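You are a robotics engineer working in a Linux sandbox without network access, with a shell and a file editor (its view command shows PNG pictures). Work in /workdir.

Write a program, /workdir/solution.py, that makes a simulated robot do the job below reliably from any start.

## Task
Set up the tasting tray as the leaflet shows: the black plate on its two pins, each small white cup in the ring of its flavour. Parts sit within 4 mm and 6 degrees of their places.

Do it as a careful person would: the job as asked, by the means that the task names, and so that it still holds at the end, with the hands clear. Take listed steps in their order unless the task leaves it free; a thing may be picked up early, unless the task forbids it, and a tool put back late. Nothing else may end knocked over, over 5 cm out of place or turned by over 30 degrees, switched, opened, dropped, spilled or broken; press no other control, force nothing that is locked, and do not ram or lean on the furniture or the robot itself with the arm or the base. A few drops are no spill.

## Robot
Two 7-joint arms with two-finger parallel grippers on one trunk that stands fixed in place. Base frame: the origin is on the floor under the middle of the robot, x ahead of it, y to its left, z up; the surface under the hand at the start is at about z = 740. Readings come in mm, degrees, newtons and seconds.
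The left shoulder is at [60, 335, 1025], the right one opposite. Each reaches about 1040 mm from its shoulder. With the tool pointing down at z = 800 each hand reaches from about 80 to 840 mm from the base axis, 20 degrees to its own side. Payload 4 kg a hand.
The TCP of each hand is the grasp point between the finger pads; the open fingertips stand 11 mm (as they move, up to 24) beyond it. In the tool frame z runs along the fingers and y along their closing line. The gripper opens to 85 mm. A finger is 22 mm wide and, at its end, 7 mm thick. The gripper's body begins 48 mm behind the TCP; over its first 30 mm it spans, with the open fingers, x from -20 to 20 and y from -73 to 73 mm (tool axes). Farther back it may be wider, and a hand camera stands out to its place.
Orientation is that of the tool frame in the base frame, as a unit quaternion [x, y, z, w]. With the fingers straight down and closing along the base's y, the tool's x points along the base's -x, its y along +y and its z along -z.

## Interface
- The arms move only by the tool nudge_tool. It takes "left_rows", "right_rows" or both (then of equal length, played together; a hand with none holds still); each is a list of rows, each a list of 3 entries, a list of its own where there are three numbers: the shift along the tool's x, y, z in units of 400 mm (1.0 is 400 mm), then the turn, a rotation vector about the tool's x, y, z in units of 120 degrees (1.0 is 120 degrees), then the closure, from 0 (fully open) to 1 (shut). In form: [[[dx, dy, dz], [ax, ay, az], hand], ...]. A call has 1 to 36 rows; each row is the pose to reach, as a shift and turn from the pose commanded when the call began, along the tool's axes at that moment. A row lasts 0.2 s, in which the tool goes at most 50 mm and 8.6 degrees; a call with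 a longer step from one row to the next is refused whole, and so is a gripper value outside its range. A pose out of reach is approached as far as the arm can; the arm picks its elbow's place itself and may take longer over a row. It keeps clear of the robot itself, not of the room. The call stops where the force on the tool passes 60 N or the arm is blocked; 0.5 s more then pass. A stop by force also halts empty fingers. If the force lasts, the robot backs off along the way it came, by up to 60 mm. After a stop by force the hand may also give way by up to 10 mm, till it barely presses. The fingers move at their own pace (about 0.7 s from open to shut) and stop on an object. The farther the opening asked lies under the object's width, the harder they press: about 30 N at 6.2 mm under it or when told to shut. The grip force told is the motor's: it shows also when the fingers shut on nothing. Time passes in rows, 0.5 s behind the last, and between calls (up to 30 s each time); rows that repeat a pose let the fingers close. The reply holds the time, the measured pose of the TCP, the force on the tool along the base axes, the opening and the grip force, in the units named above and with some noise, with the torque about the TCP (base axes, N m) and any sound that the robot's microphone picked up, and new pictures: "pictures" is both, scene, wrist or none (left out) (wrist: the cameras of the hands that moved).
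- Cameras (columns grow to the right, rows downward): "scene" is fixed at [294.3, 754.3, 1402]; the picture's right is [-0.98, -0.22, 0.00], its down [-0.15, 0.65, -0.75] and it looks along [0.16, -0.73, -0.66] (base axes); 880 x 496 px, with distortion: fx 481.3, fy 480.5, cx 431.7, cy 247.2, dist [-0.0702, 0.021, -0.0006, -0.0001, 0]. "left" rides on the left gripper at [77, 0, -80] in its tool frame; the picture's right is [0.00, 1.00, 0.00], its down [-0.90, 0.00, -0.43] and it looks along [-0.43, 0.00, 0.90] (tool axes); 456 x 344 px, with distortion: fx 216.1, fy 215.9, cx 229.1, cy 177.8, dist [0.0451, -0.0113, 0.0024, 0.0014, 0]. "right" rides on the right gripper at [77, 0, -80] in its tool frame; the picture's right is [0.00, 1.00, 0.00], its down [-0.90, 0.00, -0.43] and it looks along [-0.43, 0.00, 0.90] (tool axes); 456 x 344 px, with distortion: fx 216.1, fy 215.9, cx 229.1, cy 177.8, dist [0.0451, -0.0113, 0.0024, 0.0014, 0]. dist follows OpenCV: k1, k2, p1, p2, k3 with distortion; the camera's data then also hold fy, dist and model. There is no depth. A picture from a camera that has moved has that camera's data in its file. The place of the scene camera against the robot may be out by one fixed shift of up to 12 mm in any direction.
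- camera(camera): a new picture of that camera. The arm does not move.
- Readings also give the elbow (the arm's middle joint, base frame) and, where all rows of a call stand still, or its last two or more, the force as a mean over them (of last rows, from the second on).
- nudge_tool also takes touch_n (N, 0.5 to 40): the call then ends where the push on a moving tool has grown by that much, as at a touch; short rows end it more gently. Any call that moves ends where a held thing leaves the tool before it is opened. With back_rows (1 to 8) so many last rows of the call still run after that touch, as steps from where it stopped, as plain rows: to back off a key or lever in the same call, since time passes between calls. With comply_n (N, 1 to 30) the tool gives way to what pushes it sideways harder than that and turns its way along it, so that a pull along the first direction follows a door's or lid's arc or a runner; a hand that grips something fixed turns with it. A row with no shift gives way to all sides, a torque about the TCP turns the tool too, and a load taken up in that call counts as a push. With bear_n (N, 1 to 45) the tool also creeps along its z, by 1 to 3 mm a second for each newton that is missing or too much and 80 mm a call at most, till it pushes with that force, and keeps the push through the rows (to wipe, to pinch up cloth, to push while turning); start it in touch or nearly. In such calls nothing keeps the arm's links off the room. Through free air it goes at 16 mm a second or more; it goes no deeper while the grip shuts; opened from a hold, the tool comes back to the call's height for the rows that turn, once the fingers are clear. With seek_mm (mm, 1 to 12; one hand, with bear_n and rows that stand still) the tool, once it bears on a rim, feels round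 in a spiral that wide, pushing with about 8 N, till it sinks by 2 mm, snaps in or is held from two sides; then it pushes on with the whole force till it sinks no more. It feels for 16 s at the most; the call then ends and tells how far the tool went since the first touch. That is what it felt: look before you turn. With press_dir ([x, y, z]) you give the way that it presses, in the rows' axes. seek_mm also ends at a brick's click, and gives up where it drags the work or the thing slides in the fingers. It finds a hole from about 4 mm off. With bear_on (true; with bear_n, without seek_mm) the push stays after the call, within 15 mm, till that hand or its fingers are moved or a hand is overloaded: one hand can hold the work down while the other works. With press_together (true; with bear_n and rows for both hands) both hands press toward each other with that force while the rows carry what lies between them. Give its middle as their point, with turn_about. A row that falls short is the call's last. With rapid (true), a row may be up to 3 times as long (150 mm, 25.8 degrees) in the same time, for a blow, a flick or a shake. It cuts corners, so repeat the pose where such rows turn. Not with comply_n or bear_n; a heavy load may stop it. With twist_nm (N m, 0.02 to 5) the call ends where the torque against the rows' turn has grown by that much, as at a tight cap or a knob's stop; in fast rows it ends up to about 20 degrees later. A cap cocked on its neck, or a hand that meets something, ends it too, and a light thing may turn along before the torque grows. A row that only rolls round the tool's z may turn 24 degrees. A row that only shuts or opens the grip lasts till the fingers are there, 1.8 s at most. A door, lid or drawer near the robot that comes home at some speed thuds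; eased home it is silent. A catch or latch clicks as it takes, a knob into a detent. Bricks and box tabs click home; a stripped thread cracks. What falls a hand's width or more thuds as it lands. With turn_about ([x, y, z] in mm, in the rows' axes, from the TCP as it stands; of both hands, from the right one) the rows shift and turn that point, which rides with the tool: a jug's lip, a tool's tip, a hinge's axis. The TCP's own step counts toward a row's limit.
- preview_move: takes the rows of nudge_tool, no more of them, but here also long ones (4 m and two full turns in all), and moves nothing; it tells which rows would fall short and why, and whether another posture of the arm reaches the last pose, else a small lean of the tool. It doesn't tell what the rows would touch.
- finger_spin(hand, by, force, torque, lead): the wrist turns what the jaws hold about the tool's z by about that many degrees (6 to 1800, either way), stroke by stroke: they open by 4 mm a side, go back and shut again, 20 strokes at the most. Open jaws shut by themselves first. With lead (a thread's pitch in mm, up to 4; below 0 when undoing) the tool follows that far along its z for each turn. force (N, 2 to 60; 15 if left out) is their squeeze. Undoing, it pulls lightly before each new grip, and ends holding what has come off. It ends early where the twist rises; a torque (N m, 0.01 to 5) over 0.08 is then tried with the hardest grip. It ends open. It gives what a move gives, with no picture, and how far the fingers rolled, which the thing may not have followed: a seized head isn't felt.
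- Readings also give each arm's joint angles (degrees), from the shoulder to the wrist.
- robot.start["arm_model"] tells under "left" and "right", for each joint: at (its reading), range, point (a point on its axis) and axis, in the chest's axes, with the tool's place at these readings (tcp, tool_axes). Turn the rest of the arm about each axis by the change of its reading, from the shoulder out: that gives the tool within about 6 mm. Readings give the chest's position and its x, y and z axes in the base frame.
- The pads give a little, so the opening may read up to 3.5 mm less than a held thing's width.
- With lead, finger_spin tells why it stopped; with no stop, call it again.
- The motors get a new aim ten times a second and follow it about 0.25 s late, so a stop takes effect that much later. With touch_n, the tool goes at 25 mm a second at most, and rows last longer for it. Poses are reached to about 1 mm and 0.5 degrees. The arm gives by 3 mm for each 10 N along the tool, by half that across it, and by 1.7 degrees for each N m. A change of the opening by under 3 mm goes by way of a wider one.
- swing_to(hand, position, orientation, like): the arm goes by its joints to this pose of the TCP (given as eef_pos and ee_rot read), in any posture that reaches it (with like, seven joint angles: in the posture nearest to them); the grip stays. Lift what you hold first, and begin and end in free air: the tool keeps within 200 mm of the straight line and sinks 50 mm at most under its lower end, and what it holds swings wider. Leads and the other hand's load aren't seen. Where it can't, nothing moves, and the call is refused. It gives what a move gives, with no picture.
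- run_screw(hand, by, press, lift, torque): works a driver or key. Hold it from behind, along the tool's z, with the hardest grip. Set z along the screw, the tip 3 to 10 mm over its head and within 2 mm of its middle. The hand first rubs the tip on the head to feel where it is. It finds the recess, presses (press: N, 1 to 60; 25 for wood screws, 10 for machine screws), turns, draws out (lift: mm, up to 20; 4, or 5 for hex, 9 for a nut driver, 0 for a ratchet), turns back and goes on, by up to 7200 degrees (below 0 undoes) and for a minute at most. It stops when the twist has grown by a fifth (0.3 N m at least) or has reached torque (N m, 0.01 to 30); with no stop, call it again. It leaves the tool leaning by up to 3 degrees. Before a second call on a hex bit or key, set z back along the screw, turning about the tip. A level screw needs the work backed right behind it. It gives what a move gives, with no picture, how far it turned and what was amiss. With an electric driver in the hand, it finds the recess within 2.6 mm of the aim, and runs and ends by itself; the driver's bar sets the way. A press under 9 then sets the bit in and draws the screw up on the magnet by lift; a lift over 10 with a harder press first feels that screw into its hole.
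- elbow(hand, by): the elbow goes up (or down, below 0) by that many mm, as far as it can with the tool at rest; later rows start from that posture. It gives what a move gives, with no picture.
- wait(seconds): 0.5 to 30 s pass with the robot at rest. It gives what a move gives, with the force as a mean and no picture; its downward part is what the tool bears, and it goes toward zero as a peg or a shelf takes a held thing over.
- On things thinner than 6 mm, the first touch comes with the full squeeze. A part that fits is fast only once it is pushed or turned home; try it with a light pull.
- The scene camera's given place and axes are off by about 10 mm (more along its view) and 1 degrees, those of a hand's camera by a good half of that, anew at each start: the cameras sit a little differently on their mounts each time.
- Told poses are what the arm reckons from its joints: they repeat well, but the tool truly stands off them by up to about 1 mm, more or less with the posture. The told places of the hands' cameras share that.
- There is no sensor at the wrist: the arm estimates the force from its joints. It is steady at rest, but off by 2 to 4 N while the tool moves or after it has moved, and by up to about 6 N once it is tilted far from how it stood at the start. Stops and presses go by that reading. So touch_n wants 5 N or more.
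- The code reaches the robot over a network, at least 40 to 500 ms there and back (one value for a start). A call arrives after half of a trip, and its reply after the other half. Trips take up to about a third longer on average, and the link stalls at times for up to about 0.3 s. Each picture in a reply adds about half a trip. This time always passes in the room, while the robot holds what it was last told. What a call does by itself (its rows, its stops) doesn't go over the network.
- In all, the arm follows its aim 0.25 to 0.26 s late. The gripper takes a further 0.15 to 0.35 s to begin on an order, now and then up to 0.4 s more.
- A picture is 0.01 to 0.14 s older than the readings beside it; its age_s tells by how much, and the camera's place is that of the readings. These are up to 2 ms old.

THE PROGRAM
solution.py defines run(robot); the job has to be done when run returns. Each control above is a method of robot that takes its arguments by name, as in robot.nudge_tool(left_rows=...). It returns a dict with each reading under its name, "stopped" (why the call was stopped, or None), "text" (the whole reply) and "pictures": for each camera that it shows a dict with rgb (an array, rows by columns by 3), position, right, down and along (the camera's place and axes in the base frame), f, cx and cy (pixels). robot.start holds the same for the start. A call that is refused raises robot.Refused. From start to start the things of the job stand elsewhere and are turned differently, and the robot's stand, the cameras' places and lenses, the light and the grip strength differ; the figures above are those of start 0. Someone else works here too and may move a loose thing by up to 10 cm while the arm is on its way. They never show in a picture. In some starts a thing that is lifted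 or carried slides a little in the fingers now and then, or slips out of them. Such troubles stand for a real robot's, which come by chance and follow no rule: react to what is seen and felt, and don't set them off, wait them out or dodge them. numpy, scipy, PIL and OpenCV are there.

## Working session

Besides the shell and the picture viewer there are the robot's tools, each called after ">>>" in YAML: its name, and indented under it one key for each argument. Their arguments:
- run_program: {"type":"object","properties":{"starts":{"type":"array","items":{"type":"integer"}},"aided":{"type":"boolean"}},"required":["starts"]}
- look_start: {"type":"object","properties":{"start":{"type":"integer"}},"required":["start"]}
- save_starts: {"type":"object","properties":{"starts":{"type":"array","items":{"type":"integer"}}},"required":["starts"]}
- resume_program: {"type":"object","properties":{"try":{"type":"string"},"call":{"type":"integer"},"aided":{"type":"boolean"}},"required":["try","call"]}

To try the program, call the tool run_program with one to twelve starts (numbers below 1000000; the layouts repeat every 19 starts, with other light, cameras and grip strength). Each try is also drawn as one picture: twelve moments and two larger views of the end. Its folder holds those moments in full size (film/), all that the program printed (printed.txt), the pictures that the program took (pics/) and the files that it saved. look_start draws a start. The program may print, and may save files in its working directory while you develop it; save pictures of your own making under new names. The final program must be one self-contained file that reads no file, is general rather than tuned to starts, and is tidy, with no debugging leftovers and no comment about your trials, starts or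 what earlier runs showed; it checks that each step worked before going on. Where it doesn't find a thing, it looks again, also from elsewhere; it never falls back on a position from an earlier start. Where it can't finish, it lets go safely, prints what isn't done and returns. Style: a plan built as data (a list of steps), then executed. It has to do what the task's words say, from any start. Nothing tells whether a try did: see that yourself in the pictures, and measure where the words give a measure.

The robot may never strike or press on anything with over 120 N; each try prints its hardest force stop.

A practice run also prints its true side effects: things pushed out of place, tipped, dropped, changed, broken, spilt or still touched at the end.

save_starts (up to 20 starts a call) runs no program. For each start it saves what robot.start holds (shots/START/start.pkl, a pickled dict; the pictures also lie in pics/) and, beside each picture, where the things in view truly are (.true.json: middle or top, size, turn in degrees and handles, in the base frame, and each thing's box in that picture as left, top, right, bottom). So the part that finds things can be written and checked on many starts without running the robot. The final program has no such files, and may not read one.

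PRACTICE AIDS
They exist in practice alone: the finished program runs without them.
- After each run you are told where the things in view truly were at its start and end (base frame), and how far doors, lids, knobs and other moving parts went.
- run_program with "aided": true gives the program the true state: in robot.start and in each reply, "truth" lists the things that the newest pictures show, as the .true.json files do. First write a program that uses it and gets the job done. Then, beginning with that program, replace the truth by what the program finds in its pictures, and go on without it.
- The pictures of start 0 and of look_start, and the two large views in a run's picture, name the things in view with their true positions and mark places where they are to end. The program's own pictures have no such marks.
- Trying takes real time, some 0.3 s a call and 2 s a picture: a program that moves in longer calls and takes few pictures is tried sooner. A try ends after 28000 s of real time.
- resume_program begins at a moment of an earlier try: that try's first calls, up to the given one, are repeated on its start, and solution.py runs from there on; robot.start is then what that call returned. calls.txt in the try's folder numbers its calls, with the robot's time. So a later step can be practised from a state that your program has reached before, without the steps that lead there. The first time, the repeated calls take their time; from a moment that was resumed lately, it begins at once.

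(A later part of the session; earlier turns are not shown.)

>>> run_program:
  starts: [353,354,355,356,357,358,359,360,361,362,363,364]

```text
start 353: the program ran to its end; ended at 422 s after 174 calls; force stops 0; side effects: none; picture: runs/073_start353/film.png
truly, at the start (base frame, mm): wooden tasting board middle [667.0, 63.0, 767.0], turned -89.0 degrees; black ring plate middle [511.0, 357.0, 761.0], turned -71.0 degrees; small white chocolate cup middle [470.0, -29.0, 779.0], turned -49.0 degrees; small white strawberry cup middle [563.0, -145.0, 780.0], turned -96.0 degrees; small white green tea cup middle [402.0, -249.0, 781.0], turned 20.0 degrees; small white mango cup middle [747.0, -263.0, 782.0], turned -24.0 degrees
truly, at the end (base frame, mm): wooden tasting board middle [667.0, 63.0, 767.0], turned -89.0 degrees; black ring plate middle [667.0, 64.0, 801.0], turned -89.0 degrees; small white chocolate cup middle [717.0, 116.0, 795.0], turned 12.0 degrees; small white strawberry cup middle [720.0, 16.0, 796.0], turned -92.0 degrees; small white green tea cup middle [617.0, 113.0, 797.0], turned 62.0 degrees; small white mango cup middle [618.0, 14.0, 798.0], turned 56.0 degrees
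put the strawberry cup in its ring: it has moved
The tray is set.

start 354: the program ran to its end; ended at 503 s after 214 calls; force stops 0; side effects: none; picture: runs/073_start354/film.png
truly, at the start (base frame, mm): wooden tasting board middle [570.0, 222.0, 767.0], turned 85.0 degrees; black ring plate middle [594.0, 614.0, 761.0], turned 3.0 degrees; small white chocolate cup middle [525.0, -22.0, 779.0], turned 86.0 degrees; small white strawberry cup middle [376.0, 64.0, 780.0], turned -1.0 degrees; small white green tea cup middle [552.0, 61.0, 781.0], turned 159.0 degrees; small white mango cup middle [365.0, 318.0, 782.0], turned -50.0 degrees; leaflet middle [855.0, 190.0, 873.0], turned -89.0 degrees
truly, at the end (base frame, mm): wooden tasting board middle [570.0, 222.0, 767.0], turned 85.0 degrees; black ring plate middle [571.0, 223.0, 801.0], turned 85.0 degrees; small white chocolate cup middle [516.0, 178.0, 795.0], turned -179.0 degrees; small white strawberry cup middle [526.0, 277.0, 796.0], turned -50.0 degrees; small white green tea cup middle [617.0, 169.0, 797.0], turned -138.0 degrees; small white mango cup middle [627.0, 269.0, 798.0], turned -52.0 degrees; black draw lever middle [554.0, -660.0, 812.0], turned -90.0 degrees; steel draw valve middle [490.0, -660.0, 770.0], turned -90.0 degrees; cream draw lever middle [554.0, -720.0, 812.0], turned -90.0 degrees; steel draw valve middle [490.0, -720.0, 770.0], turned -90.0 degrees; brown draw lever middle [554.0, -780.0, 812.0], turned -90.0 degrees; green drying board middle [490.0, -720.0, 750.0], turned -90.0 degrees; steel draw valve middle [490.0, -780.0, 770.0], turned -90.0 degrees
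put the plate on its pins: it is no longer safely in the fingers
put the strawberry cup in its ring: it does not go down into its place
The tray is set.

start 355: the program ran to its end; ended at 316 s after 152 calls; force stops 0; side effects: none; picture: runs/073_start355/film.png
truly, at the start (base frame, mm): wooden tasting board middle [414.0, 58.0, 767.0], turned 175.0 degrees; black ring plate middle [445.0, 335.0, 761.0], turned -177.0 degrees; small white chocolate cup middle [407.0, -128.0, 779.0], turned 52.0 degrees; small white strawberry cup middle [583.0, -118.0, 780.0], turned -154.0 degrees; small white green tea cup middle [678.0, -44.0, 781.0], turned 36.0 degrees; small white mango cup middle [404.0, -264.0, 782.0], turned -138.0 degrees; leaflet middle [864.0, 117.0, 873.0], turned -89.0 degrees
truly, at the end (base frame, mm): wooden tasting board middle [414.0, 58.0, 767.0], turned 175.0 degrees; black ring plate middle [414.0, 58.0, 801.0], turned 175.0 degrees; small white chocolate cup middle [460.0, 4.0, 795.0], turned 34.0 degrees; small white strawberry cup middle [361.0, 13.0, 796.0], turned -179.0 degrees; small white green tea cup middle [470.0, 105.0, 797.0], turned 76.0 degrees; small white mango cup middle [369.0, 112.0, 798.0], turned -71.0 degrees; black draw lever middle [554.0, -810.0, 812.0], turned -90.0 degrees
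The tray is set.

start 356: the program ran to its end; ended at 345 s after 167 calls; force stops 0; side effects: none; picture: runs/073_start356/film.png
truly, at the start (base frame, mm): wooden tasting board middle [553.0, 270.0, 767.0], turned 143.0 degrees; black ring plate middle [447.0, 573.0, 761.0], turned 12.0 degrees; small white chocolate cup middle [411.0, -88.0, 779.0], turned -112.0 degrees; small white strawberry cup middle [602.0, 48.0, 780.0], turned 3.0 degrees; small white green tea cup middle [736.0, -151.0, 781.0], turned 150.0 degrees; small white mango cup middle [717.0, -26.0, 782.0], turned -11.0 degrees; spoon carton middle [870.0, -210.0, 770.0], turned -96.0 degrees
truly, at the end (base frame, mm): wooden tasting board middle [553.0, 270.0, 767.0], turned 143.0 degrees; black ring plate middle [554.0, 270.0, 801.0], turned 143.0 degrees; small white chocolate cup middle [565.0, 202.0, 795.0], turned 22.0 degrees; small white strawberry cup middle [484.0, 260.0, 796.0], turned -10.0 degrees; small white green tea cup middle [623.0, 279.0, 797.0], turned 60.0 degrees; small white mango cup middle [544.0, 341.0, 798.0], turned 78.0 degrees; black draw lever middle [554.0, -710.0, 812.0], turned -90.0 degrees; steel draw valve middle [490.0, -710.0, 770.0], turned -90.0 degrees; cream draw lever middle [554.0, -770.0, 812.0], turned -90.0 degrees; steel draw valve middle [490.0, -770.0, 770.0], turned -90.0 degrees; green drying board middle [490.0, -770.0, 750.0], turned -90.0 degrees; brown draw lever middle [554.0, -830.0, 812.0], turned -90.0 degrees
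put the chocolate cup in its ring: it has moved
The tray is set.

start 357: the program ran to its end; ended at 332 s after 153 calls; force stops 0; side effects: none; picture: runs/073_start357/film.png
truly, at the start (base frame, mm): wooden tasting board middle [453.0, 70.0, 767.0], turned -175.0 degrees; black ring plate middle [553.0, 385.0, 761.0], turned -85.0 degrees; small white chocolate cup middle [646.0, -100.0, 779.0], turned -163.0 degrees; small white strawberry cup middle [515.0, -137.0, 780.0], turned 77.0 degrees; small white green tea cup middle [640.0, 96.0, 781.0], turned 162.0 degrees; small white mango cup middle [680.0, 185.0, 782.0], turned -86.0 degrees; spoon carton middle [870.0, -310.0, 770.0], turned -96.0 degrees
truly, at the end (base frame, mm): wooden tasting board middle [453.0, 70.0, 767.0], turned -175.0 degrees; black ring plate middle [454.0, 70.0, 801.0], turned -175.0 degrees; small white chocolate cup middle [508.0, 25.0, 795.0], turned -79.0 degrees; small white strawberry cup middle [409.0, 15.0, 796.0], turned 62.0 degrees; small white green tea cup middle [499.0, 123.0, 797.0], turned 22.0 degrees; small white mango cup middle [400.0, 117.0, 798.0], turned -68.0 degrees; black draw lever middle [554.0, -810.0, 812.0], turned -90.0 degrees
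The tray is set.

start 358: the program ran to its end; ended at 394 s after 175 calls; force stops 0; side effects: none; picture: runs/073_start358/film.png
truly, at the start (base frame, mm): wooden tasting board middle [578.0, 212.0, 767.0], turned 128.0 degrees; black ring plate middle [715.0, 532.0, 761.0], turned -16.0 degrees; small white chocolate cup middle [606.0, 19.0, 779.0], turned 19.0 degrees; small white strawberry cup middle [574.0, -121.0, 780.0], turned -178.0 degrees; small white green tea cup middle [747.0, -229.0, 781.0], turned 170.0 degrees; small white mango cup middle [372.0, 0.0, 782.0], turned -64.0 degrees
truly, at the end (base frame, mm): wooden tasting board middle [578.0, 212.0, 767.0], turned 128.0 degrees; black ring plate middle [578.0, 211.0, 801.0], turned 128.0 degrees; small white chocolate cup middle [570.0, 140.0, 795.0], turned 114.0 degrees; small white strawberry cup middle [508.0, 220.0, 796.0], turned 176.0 degrees; small white green tea cup middle [648.0, 204.0, 797.0], turned -148.0 degrees; small white mango cup middle [586.0, 282.0, 798.0], turned 23.0 degrees; black draw lever middle [604.0, -760.0, 812.0], turned -90.0 degrees; steel draw valve middle [540.0, -760.0, 770.0], turned -90.0 degrees; cream draw lever middle [604.0, -820.0, 812.0], turned -90.0 degrees
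put the strawberry cup in its ring: it has moved
The tray is set.

start 359: the program ran to its end; ended at 376 s after 163 calls; force stops 0; side effects: none; picture: runs/073_start359/film.png
truly, at the start (base frame, mm): wooden tasting board middle [550.0, 160.0, 767.0], turned -90.0 degrees; black ring plate middle [464.0, 455.0, 761.0], turned -70.0 degrees; small white chocolate cup middle [603.0, -3.0, 779.0], turned 69.0 degrees; small white strawberry cup middle [641.0, -238.0, 780.0], turned 142.0 degrees; small white green tea cup middle [570.0, -110.0, 781.0], turned -132.0 degrees; small white mango cup middle [366.0, 99.0, 782.0], turned -51.0 degrees
truly, at the end (base frame, mm): wooden tasting board middle [550.0, 160.0, 767.0], turned -90.0 degrees; black ring plate middle [550.0, 160.0, 801.0], turned -90.0 degrees; small white chocolate cup middle [601.0, 211.0, 795.0], turned 168.0 degrees; small white strawberry cup middle [601.0, 111.0, 796.0], turned -139.0 degrees; small white green tea cup middle [500.0, 209.0, 797.0], turned -97.0 degrees; small white mango cup middle [501.0, 111.0, 798.0], turned -113.0 degrees; black draw lever middle [554.0, -760.0, 812.0], turned -90.0 degrees; steel draw valve middle [490.0, -760.0, 770.0], turned -90.0 degrees; cream draw lever middle [554.0, -820.0, 812.0], turned -90.0 degrees
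The tray is set.

start 360: the program ran to its end; ended at 398 s after 180 calls; force stops 0; side effects: none; picture: runs/073_start360/film.png
truly, at the start (base frame, mm): wooden tasting board middle [590.0, 144.0, 767.0], turned -10.0 degrees; black ring plate middle [719.0, 443.0, 761.0], turned 32.0 degrees; small white chocolate cup middle [491.0, -34.0, 779.0], turned -64.0 degrees; small white strawberry cup middle [607.0, -209.0, 780.0], turned -170.0 degrees; small white green tea cup middle [728.0, -155.0, 781.0], turned -17.0 degrees; small white mango cup middle [643.0, -66.0, 782.0], turned -79.0 degrees
truly, at the end (base frame, mm): wooden tasting board middle [590.0, 144.0, 767.0], turned -10.0 degrees; black ring plate middle [590.0, 144.0, 801.0], turned -10.0 degrees; small white chocolate cup middle [550.0, 202.0, 795.0], turned -98.0 degrees; small white strawberry cup middle [649.0, 183.0, 796.0], turned 135.0 degrees; small white green tea cup middle [531.0, 104.0, 797.0], turned 69.0 degrees; small white mango cup middle [630.0, 87.0, 798.0], turned -21.0 degrees
put the plate on its pins: the left arm was stopped: stopped in row 9 (left hand): the held thing left the tool; the commanded pose is now the measured one
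The tray is set.

start 361: the program ran to its end; ended at 356 s after 156 calls; force stops 0; side effects: none; picture: runs/073_start361/film.png
truly, at the start (base frame, mm): wooden tasting board middle [419.0, 30.0, 767.0], turned -14.0 degrees; black ring plate middle [525.0, 356.0, 761.0], turned 97.0 degrees; small white chocolate cup middle [524.0, -156.0, 779.0], turned -102.0 degrees; small white strawberry cup middle [355.0, -205.0, 780.0], turned 114.0 degrees; small white green tea cup middle [631.0, -157.0, 781.0], turned 115.0 degrees; small white mango cup middle [658.0, 27.0, 782.0], turned 74.0 degrees; leaflet middle [824.0, 43.0, 873.0], turned -89.0 degrees; spoon carton middle [870.0, -310.0, 770.0], turned -96.0 degrees
truly, at the end (base frame, mm): wooden tasting board middle [419.0, 30.0, 767.0], turned -14.0 degrees; black ring plate middle [419.0, 30.0, 801.0], turned -14.0 degrees; small white chocolate cup middle [383.0, 91.0, 795.0], turned 18.0 degrees; small white strawberry cup middle [481.0, 66.0, 796.0], turned 158.0 degrees; small white green tea cup middle [358.0, -6.0, 797.0], turned 156.0 degrees; small white mango cup middle [455.0, -30.0, 798.0], turned 118.0 degrees; black draw lever middle [554.0, -810.0, 812.0], turned -90.0 degrees
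The tray is set.

start 362: the program ran to its end; ended at 349 s after 169 calls; force stops 0; side effects: none; picture: runs/073_start362/film.png
truly, at the start (base frame, mm): wooden tasting board middle [684.0, 129.0, 767.0], turned -115.0 degrees; black ring plate middle [610.0, 473.0, 761.0], turned -8.0 degrees; small white chocolate cup middle [481.0, 116.0, 779.0], turned -93.0 degrees; small white strawberry cup middle [724.0, -246.0, 780.0], turned -29.0 degrees; small white green tea cup middle [623.0, -296.0, 781.0], turned -169.0 degrees; small white mango cup middle [788.0, -119.0, 782.0], turned -151.0 degrees
truly, at the end (base frame, mm): wooden tasting board middle [684.0, 129.0, 767.0], turned -115.0 degrees; black ring plate middle [684.0, 129.0, 801.0], turned -115.0 degrees; small white chocolate cup middle [751.0, 154.0, 795.0], turned -74.0 degrees; small white strawberry cup middle [708.0, 63.0, 796.0], turned 14.0 degrees; small white green tea cup middle [661.0, 195.0, 797.0], turned 141.0 degrees; small white mango cup middle [618.0, 106.0, 798.0], turned -91.0 degrees
The tray is set.

start 363: the program ran to its end; ended at 368 s after 181 calls; force stops 0; side effects: none; picture: runs/073_start363/film.png
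truly, at the start (base frame, mm): wooden tasting board middle [546.0, 241.0, 767.0], turned -11.0 degrees; black ring plate middle [651.0, 521.0, 761.0], turned -2.0 degrees; small white chocolate cup middle [752.0, -187.0, 779.0], turned 154.0 degrees; small white strawberry cup middle [592.0, 10.0, 780.0], turned -3.0 degrees; small white green tea cup middle [769.0, 39.0, 781.0], turned -104.0 degrees; small white mango cup middle [768.0, 236.0, 782.0], turned 134.0 degrees
truly, at the end (base frame, mm): wooden tasting board middle [546.0, 241.0, 767.0], turned -11.0 degrees; black ring plate middle [545.0, 241.0, 801.0], turned -12.0 degrees; small white chocolate cup middle [506.0, 300.0, 795.0], turned -136.0 degrees; small white strawberry cup middle [605.0, 280.0, 796.0], turned 23.0 degrees; small white green tea cup middle [487.0, 201.0, 797.0], turned 160.0 degrees; small white mango cup middle [584.0, 182.0, 798.0], turned 43.0 degrees; black draw lever middle [654.0, -710.0, 812.0], turned -90.0 degrees; steel draw valve middle [590.0, -710.0, 770.0], turned -90.0 degrees; cream draw lever middle [654.0, -770.0, 812.0], turned -90.0 degrees; steel draw valve middle [590.0, -770.0, 770.0], turned -90.0 degrees
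put the plate on its pins: it has moved
put the plate on its pins: the left arm was stopped: stopped in row 7 (left hand): the held thing left the tool; the commanded pose is now the measured one
The tray is set.

start 364: the program ran to its end; ended at 388 s after 167 calls; force stops 0; side effects: none; picture: runs/073_start364/film.png
truly, at the start (base frame, mm): wooden tasting board middle [430.0, 11.0, 767.0], turned 84.0 degrees; black ring plate middle [536.0, 292.0, 761.0], turned 56.0 degrees; small white chocolate cup middle [752.0, -217.0, 779.0], turned 172.0 degrees; small white strawberry cup middle [318.0, -156.0, 780.0], turned -149.0 degrees; small white green tea cup middle [510.0, -301.0, 781.0], turned -109.0 degrees; small white mango cup middle [658.0, -55.0, 782.0], turned 135.0 degrees; leaflet middle [823.0, 128.0, 873.0], turned -89.0 degrees
truly, at the end (base frame, mm): wooden tasting board middle [430.0, 11.0, 767.0], turned 84.0 degrees; black ring plate middle [430.0, 10.0, 801.0], turned 84.0 degrees; small white chocolate cup middle [374.0, -35.0, 795.0], turned 171.0 degrees; small white strawberry cup middle [385.0, 65.0, 796.0], turned -167.0 degrees; small white green tea cup middle [475.0, -45.0, 797.0], turned -141.0 degrees; small white mango cup middle [486.0, 55.0, 798.0], turned 107.0 degrees
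put the chocolate cup in its ring: it has moved
The tray is set.
```

```bash
cd /workdir && python3 meas.py <<'E'
353 667 63 -89 667 64 -89 717 116 720 16 617 113 618 14
354 570 222 85 571 223 85 516 178 526 277 617 169 627 269
355 414 58 175 414 58 175 460 4 361 13 470 105 369 112
356 553 270 143 554 270 143 565 202 484 260 623 279 544 341
357 453 70 -175 454 70 -175 508 25 409 15 499 123 400 117
358 578 212 128 578 211 128 570 140 508 220 648 204 586 282
359 550 160 -90 550 160 -90 601 211 601 111 500 209 501 111
360 590 144 -10 590 144 -10 550 202 649 183 531 104 630 87
361 419 30 -14 419 30 -14 383 91 481 66 358 -6 455 -30
362 684 129 -115 684 129 -115 751 154 708 63 661 195 618 106
363 546 241 -11 545 241 -12 506 300 605 280 487 201 584 182
364 430 11 84 430 10 84 374 -35 385 65 475 -45 486 55
E
cat meas.py; cmp solution.py clean_v6.py && echo same; grep -n "open(\|pickle\|truth\|#" solution.py | grep -v "# ----" ; python3 -m pyflakes solution.py 2>&1 | head
```

```text
353 plate 1.0 mm 0 deg cups [2.3 3.  1.2 1.9]
354 plate 1.4 mm 0 deg cups [1.5 1.7 1.9 3.2]
355 plate 0.0 mm 0 deg cups [0.6 1.3 2.4 0.5]
356 plate 1.0 mm 0 deg cups [3.  1.  0.8 1.3]
357 plate 1.0 mm 0 deg cups [0.9 1.7 1.3 1.9]
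358 plate 1.0 mm 0 deg cups [1.9 0.6 0.6 0.6]
359 plate 0.0 mm 0 deg cups [1.4 1.4 1.  1.4]
360 plate 0.0 mm 0 deg cups [0.6 1.9 1.2 1.1]
361 plate 0.0 mm 0 deg cups [0.6 1.5 0.6 0.7]
362 plate 0.0 mm 0 deg cups [1.  0.5 1.3 1.3]
363 plate 1.0 mm 1 deg cups [0.6 0.7 0.6 1.6]
364 plate 1.0 mm 0 deg cups [1.8 1.1 1.2 1.2]
import numpy as np,sys
R=[(-50,50),(50,50),(-50,-50),(50,-50)]
for line in sys.stdin:
    s,bx,by,ba,px,py,pa,*c=map(float,line.split()); a=np.radians(ba); M=np.array([[np.cos(a),-np.sin(a)],[np.sin(a),np.cos(a)]])
    print(int(s),'plate %.1f mm %.0f deg'%(np.hypot(px-bx,py-by),abs(pa-ba)),'cups',np.linalg.norm(np.reshape(c,(4,2))-(np.array(R)@M.T+(bx,by)),axis=1).round(1))
same
28:# How a cup may come to rest: its tilt, and the height of its swirl's middle above the table.
151:# Ranges of hue and saturation, in logarithmic colour ratios after the white balance.
155:# Mixes of red, green and blue in which a thing is brighter than what lies around it.
266:# A convex piece of a part, whose outline shows as a step in that contrast, or as a bright line.
285:# How far a fit may take a part from its first guess: shifts along, then turns about x, y and z.
568:# A way to hold a part: its pose (a cup's y is along the closing line), the tool's, and the opening to come in with.
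570:# One trip of a hand with a part, which ends at the part's place or at a free spot on the way.
572:# A level stroke of the shut fingers, from one pose of the tool to another.
844:# Where the hands go to look over the table (hand, x, y, lean); the far ones only if a part is missing.
850:# Openings asked of the gripper: firm enough to carry a cup and too light to dent it.
853:# A step is given up after so many rounds, or when the same trouble has come so many times.
python3.13: No module named pyflakes
```

View /workdir/runs/073_start354/film.png

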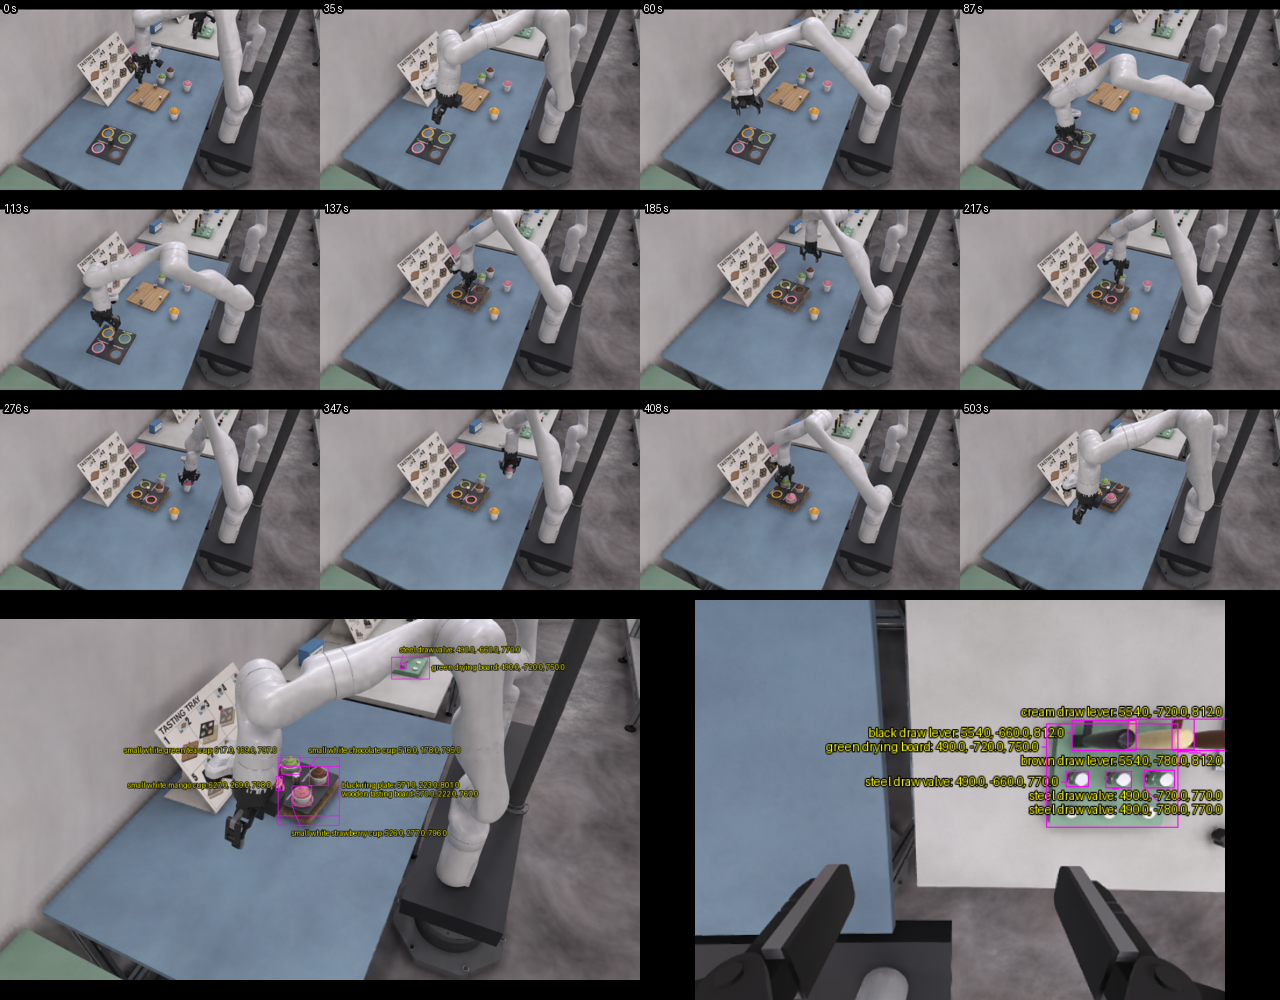

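>>> run_program:
  starts: [1365,2366,3367,4368,15369,26370,37371,148372,259373,670374,781375,892376]

```text
start 1365: the program ran to its end; ended at 346 s after 157 calls; force stops 0; side effects: none; picture: runs/074_start1365/film.png
truly, at the start (base frame, mm): wooden tasting board middle [578.0, 212.0, 767.0], turned 128.0 degrees; black ring plate middle [715.0, 532.0, 761.0], turned -16.0 degrees; small white chocolate cup middle [606.0, 19.0, 779.0], turned 19.0 degrees; small white strawberry cup middle [574.0, -121.0, 780.0], turned -178.0 degrees; small white green tea cup middle [747.0, -229.0, 781.0], turned 170.0 degrees; small white mango cup middle [372.0, 0.0, 782.0], turned -64.0 degrees
truly, at the end (base frame, mm): wooden tasting board middle [578.0, 212.0, 767.0], turned 128.0 degrees; black ring plate middle [578.0, 211.0, 801.0], turned 129.0 degrees; small white chocolate cup middle [570.0, 141.0, 795.0], turned 119.0 degrees; small white strawberry cup middle [508.0, 219.0, 796.0], turned 175.0 degrees; small white green tea cup middle [649.0, 204.0, 797.0], turned -148.0 degrees; small white mango cup middle [586.0, 281.0, 798.0], turned -63.0 degrees; black draw lever middle [604.0, -760.0, 812.0], turned -90.0 degrees; steel draw valve middle [540.0, -760.0, 770.0], turned -90.0 degrees; cream draw lever middle [604.0, -820.0, 812.0], turned -90.0 degrees
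The tray is set.

start 2366: the program ran to its end; ended at 363 s after 171 calls; force stops 0; side effects: none; picture: runs/074_start2366/film.png
truly, at the start (base frame, mm): wooden tasting board middle [610.0, 114.0, 767.0], turned -100.0 degrees; black ring plate middle [483.0, 392.0, 761.0], turned -138.0 degrees; small white chocolate cup middle [514.0, -99.0, 779.0], turned 71.0 degrees; small white strawberry cup middle [439.0, -202.0, 780.0], turned -135.0 degrees; small white green tea cup middle [692.0, -381.0, 781.0], turned -33.0 degrees; small white mango cup middle [650.0, -239.0, 782.0], turned -105.0 degrees
truly, at the end (base frame, mm): wooden tasting board middle [610.0, 114.0, 767.0], turned -100.0 degrees; black ring plate middle [610.0, 114.0, 801.0], turned -100.0 degrees; small white chocolate cup middle [669.0, 155.0, 795.0], turned 140.0 degrees; small white strawberry cup middle [652.0, 56.0, 796.0], turned -93.0 degrees; small white green tea cup middle [571.0, 172.0, 797.0], turned -37.0 degrees; small white mango cup middle [553.0, 74.0, 798.0], turned -39.0 degrees
The tray is set.

start 3367: the program ran to its end; ended at 443 s after 231 calls; force stops 0; side effects: none; picture: runs/074_start3367/film.png
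truly, at the start (base frame, mm): wooden tasting board middle [680.0, 80.0, 767.0], turned -128.0 degrees; black ring plate middle [818.0, 386.0, 761.0], turned 57.0 degrees; small white chocolate cup middle [604.0, -379.0, 779.0], turned -134.0 degrees; small white strawberry cup middle [781.0, -364.0, 780.0], turned -161.0 degrees; small white green tea cup middle [754.0, -217.0, 781.0], turned 40.0 degrees; small white mango cup middle [536.0, -170.0, 782.0], turned -154.0 degrees
truly, at the end (base frame, mm): wooden tasting board middle [680.0, 80.0, 767.0], turned -128.0 degrees; black ring plate middle [680.0, 80.0, 801.0], turned -128.0 degrees; small white chocolate cup middle [752.0, 90.0, 795.0], turned -76.0 degrees; small white strawberry cup middle [688.0, 11.0, 796.0], turned -104.0 degrees; small white green tea cup middle [670.0, 150.0, 797.0], turned 80.0 degrees; small white mango cup middle [611.0, 70.0, 798.0], turned -140.0 degrees
put the chocolate cup in its ring: the right arm was stopped: stopped in row 8 (right hand): the held thing left the tool; the commanded pose is now the measured one
put the mango cup in its ring: the left arm was stopped: stopped in row 8 (left hand): the held thing left the tool; the commanded pose is now the measured one
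The tray is set.

start 4368: the program ran to its end; ended at 339 s after 157 calls; force stops 0; side effects: none; picture: runs/074_start4368/film.png
truly, at the start (base frame, mm): wooden tasting board middle [550.0, 160.0, 767.0], turned -90.0 degrees; black ring plate middle [464.0, 455.0, 761.0], turned -70.0 degrees; small white chocolate cup middle [603.0, -4.0, 779.0], turned 69.0 degrees; small white strawberry cup middle [641.0, -238.0, 780.0], turned 142.0 degrees; small white green tea cup middle [570.0, -110.0, 781.0], turned -132.0 degrees; small white mango cup middle [366.0, 99.0, 782.0], turned -51.0 degrees; spoon carton middle [870.0, -260.0, 770.0], turned -96.0 degrees
truly, at the end (base frame, mm): wooden tasting board middle [550.0, 160.0, 767.0], turned -90.0 degrees; black ring plate middle [551.0, 160.0, 801.0], turned -90.0 degrees; small white chocolate cup middle [601.0, 211.0, 795.0], turned 168.0 degrees; small white strawberry cup middle [600.0, 112.0, 796.0], turned -138.0 degrees; small white green tea cup middle [501.0, 210.0, 797.0], turned -103.0 degrees; small white mango cup middle [501.0, 110.0, 798.0], turned -118.0 degrees; black draw lever middle [554.0, -760.0, 812.0], turned -90.0 degrees; steel draw valve middle [490.0, -760.0, 770.0], turned -90.0 degrees; cream draw lever middle [554.0, -820.0, 812.0], turned -90.0 degrees
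The tray is set.

start 15369: the program ran to its end; ended at 330 s after 163 calls; force stops 0; side effects: none; picture: runs/074_start15369/film.png
truly, at the start (base frame, mm): wooden tasting board middle [550.0, 160.0, 767.0], turned -90.0 degrees; black ring plate middle [464.0, 455.0, 761.0], turned -70.0 degrees; small white chocolate cup middle [603.0, -4.0, 779.0], turned 69.0 degrees; small white strawberry cup middle [641.0, -238.0, 780.0], turned 142.0 degrees; small white green tea cup middle [570.0, -110.0, 781.0], turned -132.0 degrees; small white mango cup middle [366.0, 99.0, 782.0], turned -51.0 degrees; leaflet middle [856.0, 188.0, 873.0], turned -90.0 degrees; spoon carton middle [870.0, -260.0, 770.0], turned -96.0 degrees
truly, at the end (base frame, mm): wooden tasting board middle [550.0, 160.0, 767.0], turned -90.0 degrees; black ring plate middle [550.0, 160.0, 801.0], turned -90.0 degrees; small white chocolate cup middle [599.0, 211.0, 795.0], turned 169.0 degrees; small white strawberry cup middle [599.0, 112.0, 796.0], turned -141.0 degrees; small white green tea cup middle [500.0, 211.0, 797.0], turned -108.0 degrees; small white mango cup middle [500.0, 111.0, 798.0], turned -21.0 degrees; black draw lever middle [554.0, -760.0, 812.0], turned -90.0 degrees; steel draw valve middle [490.0, -760.0, 770.0], turned -90.0 degrees; cream draw lever middle [554.0, -820.0, 812.0], turned -90.0 degrees
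The tray is set.

start 26370: the program ran to its end; ended at 491 s after 248 calls; force stops 0; side effects: none; picture: runs/074_start26370/film.png
truly, at the start (base frame, mm): wooden tasting board middle [550.0, 160.0, 767.0], turned -90.0 degrees; black ring plate middle [464.0, 455.0, 761.0], turned -70.0 degrees; small white chocolate cup middle [603.0, -3.0, 779.0], turned 69.0 degrees; small white strawberry cup middle [641.0, -238.0, 780.0], turned 142.0 degrees; small white green tea cup middle [570.0, -110.0, 781.0], turned -132.0 degrees; small white mango cup middle [366.0, 99.0, 782.0], turned -51.0 degrees; leaflet middle [856.0, 188.0, 873.0], turned -90.0 degrees
truly, at the end (base frame, mm): wooden tasting board middle [550.0, 160.0, 767.0], turned -90.0 degrees; black ring plate middle [550.0, 161.0, 801.0], turned -90.0 degrees; small white chocolate cup middle [600.0, 212.0, 795.0], turned 150.0 degrees; small white strawberry cup middle [600.0, 111.0, 796.0], turned -140.0 degrees; small white green tea cup middle [498.0, 210.0, 797.0], turned 82.0 degrees; small white mango cup middle [500.0, 111.0, 798.0], turned 7.0 degrees; black draw lever middle [554.0, -760.0, 812.0], turned -90.0 degrees; steel draw valve middle [490.0, -760.0, 770.0], turned -90.0 degrees; cream draw lever middle [554.0, -820.0, 812.0], turned -90.0 degrees
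put the plate on its pins: it has moved
put the chocolate cup in its ring: the left arm was stopped: stopped in row 8 (left hand): the held thing left the tool; the commanded pose is now the measured one
put the green tea cup in its ring: the left arm was stopped: stopped in row 8 (left hand): the held thing left the tool; the commanded pose is now the measured one
The tray is set.

start 37371: the program ran to its end; ended at 466 s after 210 calls; force stops 0; side effects: none; picture: runs/074_start37371/film.png
truly, at the start (base frame, mm): wooden tasting board middle [550.0, 160.0, 767.0], turned -90.0 degrees; black ring plate middle [464.0, 455.0, 761.0], turned -70.0 degrees; small white chocolate cup middle [603.0, -4.0, 779.0], turned 69.0 degrees; small white strawberry cup middle [641.0, -238.0, 780.0], turned 142.0 degrees; small white green tea cup middle [570.0, -110.0, 781.0], turned -132.0 degrees; small white mango cup middle [366.0, 99.0, 782.0], turned -51.0 degrees; leaflet middle [856.0, 188.0, 873.0], turned -90.0 degrees; spoon carton middle [870.0, -260.0, 770.0], turned -96.0 degrees
truly, at the end (base frame, mm): wooden tasting board middle [550.0, 160.0, 767.0], turned -90.0 degrees; black ring plate middle [550.0, 160.0, 801.0], turned -90.0 degrees; small white chocolate cup middle [601.0, 212.0, 795.0], turned -68.0 degrees; small white strawberry cup middle [600.0, 111.0, 796.0], turned -138.0 degrees; small white green tea cup middle [502.0, 210.0, 797.0], turned -108.0 degrees; small white mango cup middle [500.0, 110.0, 798.0], turned -113.0 degrees; black draw lever middle [554.0, -760.0, 812.0], turned -90.0 degrees; steel draw valve middle [490.0, -760.0, 770.0], turned -90.0 degrees; cream draw lever middle [554.0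, -820.0, 812.0], turned -90.0 degrees
put the chocolate cup in its ring: the left arm was stopped: stopped in row 8 (left hand): the held thing left the tool; the commanded pose is now the measured one
put the chocolate cup in its ring: the left arm was stopped: stopped in row 9 (left hand): the held thing left the tool; the commanded pose is now the measured one
The tray is set.

start 148372: the program ran to its end; ended at 343 s after 162 calls; force stops 0; side effects: none; picture: runs/074_start148372/film.png
truly, at the start (base frame, mm): wooden tasting board middle [684.0, 129.0, 767.0], turned -115.0 degrees; black ring plate middle [610.0, 473.0, 761.0], turned -8.0 degrees; small white chocolate cup middle [481.0, 117.0, 779.0], turned -93.0 degrees; small white strawberry cup middle [724.0, -246.0, 780.0], turned -29.0 degrees; small white green tea cup middle [623.0, -296.0, 781.0], turned -168.0 degrees; small white mango cup middle [788.0, -119.0, 782.0], turned -151.0 degrees
truly, at the end (base frame, mm): wooden tasting board middle [684.0, 129.0, 767.0], turned -115.0 degrees; black ring plate middle [684.0, 130.0, 801.0], turned -115.0 degrees; small white chocolate cup middle [750.0, 155.0, 795.0], turned -75.0 degrees; small white strawberry cup middle [710.0, 65.0, 796.0], turned 19.0 degrees; small white green tea cup middle [659.0, 196.0, 797.0], turned 142.0 degrees; small white mango cup middle [618.0, 106.0, 798.0], turned -109.0 degrees
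The tray is set.

start 259373: the program ran to its end; ended at 445 s after 193 calls; force stops 0; side effects: none; picture: runs/074_start259373/film.png
truly, at the start (base frame, mm): wooden tasting board middle [680.0, 81.0, 767.0], turned -128.0 degrees; black ring plate middle [818.0, 386.0, 761.0], turned 57.0 degrees; small white chocolate cup middle [604.0, -379.0, 779.0], turned -134.0 degrees; small white strawberry cup middle [781.0, -363.0, 780.0], turned -161.0 degrees; small white green tea cup middle [754.0, -217.0, 781.0], turned 40.0 degrees; small white mango cup middle [536.0, -170.0, 782.0], turned -154.0 degrees
truly, at the end (base frame, mm): wooden tasting board middle [680.0, 81.0, 767.0], turned -128.0 degrees; black ring plate middle [681.0, 81.0, 801.0], turned -128.0 degrees; small white chocolate cup middle [751.0, 90.0, 795.0], turned 180.0 degrees; small white strawberry cup middle [690.0, 11.0, 796.0], turned -103.0 degrees; small white green tea cup middle [673.0, 153.0, 797.0], turned 89.0 degrees; small white mango cup middle [611.0, 71.0, 798.0], turned -138.0 degrees
put the plate on its pins: it has moved
The tray is set.

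start 670374: the program ran to its end; ended at 332 s after 154 calls; force stops 0; side effects: none; picture: runs/074_start670374/film.png
truly, at the start (base frame, mm): wooden tasting board middle [578.0, 212.0, 767.0], turned 128.0 degrees; black ring plate middle [715.0, 532.0, 761.0], turned -16.0 degrees; small white chocolate cup middle [606.0, 19.0, 779.0], turned 19.0 degrees; small white strawberry cup middle [574.0, -121.0, 780.0], turned -178.0 degrees; small white green tea cup middle [747.0, -229.0, 781.0], turned 170.0 degrees; small white mango cup middle [372.0, 0.0, 782.0], turned -64.0 degrees
truly, at the end (base frame, mm): wooden tasting board middle [578.0, 212.0, 767.0], turned 128.0 degrees; black ring plate middle [578.0, 211.0, 801.0], turned 128.0 degrees; small white chocolate cup middle [569.0, 141.0, 795.0], turned 118.0 degrees; small white strawberry cup middle [507.0, 219.0, 796.0], turned 174.0 degrees; small white green tea cup middle [649.0, 205.0, 797.0], turned -150.0 degrees; small white mango cup middle [587.0, 282.0, 798.0], turned -73.0 degrees; black draw lever middle [604.0, -760.0, 812.0], turned -90.0 degrees; steel draw valve middle [540.0, -760.0, 770.0], turned -90.0 degrees; cream draw lever middle [604.0, -820.0, 812.0], turned -90.0 degrees
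The tray is set.

start 781375: the program ran to its end; ended at 381 s after 170 calls; force stops 0; side effects: none; picture: runs/074_start781375/film.png
truly, at the start (base frame, mm): wooden tasting board middle [419.0, 30.0, 767.0], turned -14.0 degrees; black ring plate middle [525.0, 356.0, 761.0], turned 97.0 degrees; small white chocolate cup middle [524.0, -156.0, 779.0], turned -102.0 degrees; small white strawberry cup middle [355.0, -205.0, 780.0], turned 114.0 degrees; small white green tea cup middle [631.0, -157.0, 781.0], turned 115.0 degrees; small white mango cup middle [658.0, 27.0, 782.0], turned 74.0 degrees; leaflet middle [824.0, 44.0, 873.0], turned -89.0 degrees
truly, at the end (base frame, mm): wooden tasting board middle [419.0, 30.0, 767.0], turned -14.0 degrees; black ring plate middle [418.0, 30.0, 801.0], turned -14.0 degrees; small white chocolate cup middle [382.0, 92.0, 795.0], turned 16.0 degrees; small white strawberry cup middle [480.0, 66.0, 796.0], turned 154.0 degrees; small white green tea cup middle [357.0, -5.0, 797.0], turned 161.0 degrees; small white mango cup middle [455.0, -31.0, 798.0], turned 4.0 degrees; black draw lever middle [554.0, -810.0, 812.0], turned -90.0 degrees
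put the mango cup in its ring: it has moved
The tray is set.

start 892376: the program ran to its end; ended at 518 s after 228 calls; force stops 0; side effects: none; picture: runs/074_start892376/film.png
truly, at the start (base frame, mm): wooden tasting board middle [430.0, 11.0, 767.0], turned 84.0 degrees; black ring plate middle [536.0, 292.0, 761.0], turned 56.0 degrees; small white chocolate cup middle [752.0, -217.0, 779.0], turned 172.0 degrees; small white strawberry cup middle [318.0, -156.0, 780.0], turned -149.0 degrees; small white green tea cup middle [510.0, -301.0, 781.0], turned -110.0 degrees; small white mango cup middle [658.0, -56.0, 782.0], turned 135.0 degrees; leaflet middle [823.0, 128.0, 873.0], turned -89.0 degrees
truly, at the end (base frame, mm): wooden tasting board middle [430.0, 11.0, 767.0], turned 84.0 degrees; black ring plate middle [430.0, 11.0, 801.0], turned 84.0 degrees; small white chocolate cup middle [374.0, -34.0, 795.0], turned -120.0 degrees; small white strawberry cup middle [385.0, 65.0, 796.0], turned -164.0 degrees; small white green tea cup middle [473.0, -43.0, 797.0], turned 5.0 degrees; small white mango cup middle [483.0, 55.0, 798.0], turned -163.0 degrees
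put the green tea cup in its ring: the right arm was stopped: stopped in row 12 (right hand): the held thing left the tool; the commanded pose is now the measured one
put the green tea cup in its ring: it has moved
put the green tea cup in its ring: it has moved
The tray is set.
```

```bash
cd /workdir && python3 meas.py <<'E'
1365 578 212 128 578 211 129 570 141 508 219 649 204 586 281
2366 610 114 -100 610 114 -100 669 155 652 56 571 172 553 74
3367 680 80 -128 680 80 -128 752 90 688 11 670 150 611 70
4368 550 160 -90 551 160 -90 601 211 600 112 501 210 501 110
15369 550 160 -90 550 160 -90 599 211 599 112 500 211 500 111
26370 550 160 -90 550 161 -90 600 212 600 111 498 210 500 111
37371 550 160 -90 550 160 -90 601 212 600 111 502 210 500 110
148372 684 129 -115 684 130 -115 750 155 710 65 659 196 618 106
259373 680 81 -128 681 81 -128 751 90 690 11 673 153 611 71
670374 578 212 128 578 211 128 569 141 507 219 649 205 587 282
781375 419 30 -14 418 30 -14 382 92 480 66 357 -5 455 -31
892376 430 11 84 430 11 84 374 -34 385 65 473 -43 483 55
E
cmp solution.py clean_v6.py && echo same
```

```text
1365 plate 1.0 mm 1 deg cups [1.  1.6 1.  1.3]
2366 plate 0.0 mm 0 deg cups [1.2 1.4 1.6 1.1]
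3367 plate 0.0 mm 0 deg cups [2.3 1.3 1.4 1.8]
4368 plate 1.0 mm 0 deg cups [1.4 2.  1.  1. ]
15369 plate 0.0 mm 0 deg cups [1.4 2.2 1.  1. ]
26370 plate 1.0 mm 0 deg cups [2. 1. 2. 1.]
37371 plate 0.0 mm 0 deg cups [2.2 1.  2.  0. ]
148372 plate 1.0 mm 0 deg cups [1.9 3.  1.  1.3]
259373 plate 1.0 mm 0 deg cups [0.9 1.4 2.4 1.8]
670374 plate 1.0 mm 0 deg cups [0.9 1.8 1.8 0.4]
781375 plate 1.0 mm 0 deg cups [1.5 0.6 2.  0.6]
892376 plate 0.0 mm 0 deg cups [1.2 1.1 1.8 2. ]
same
```

View /workdir/runs/074_start892376/film.png

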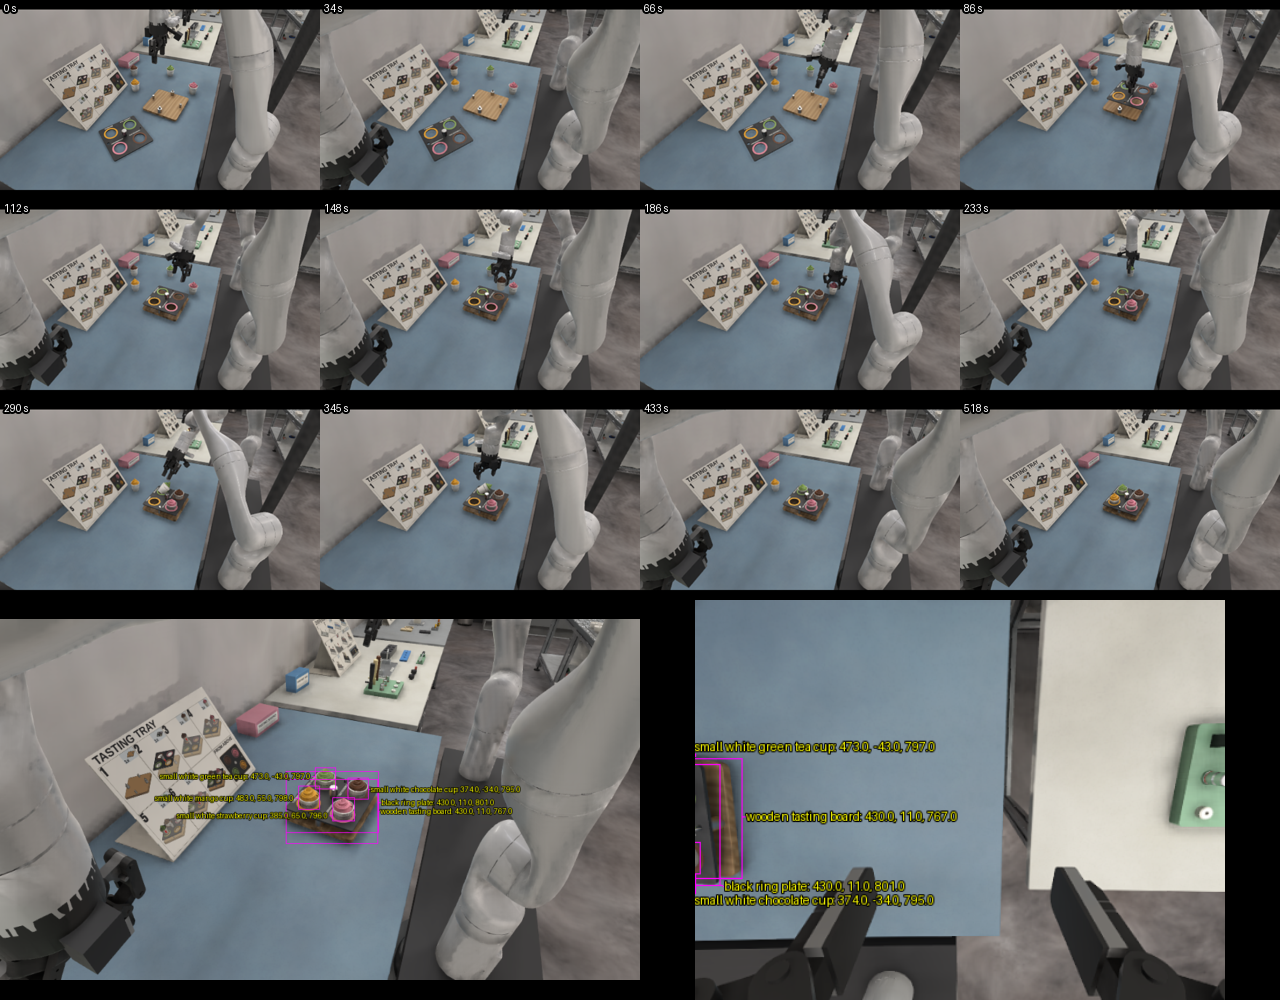

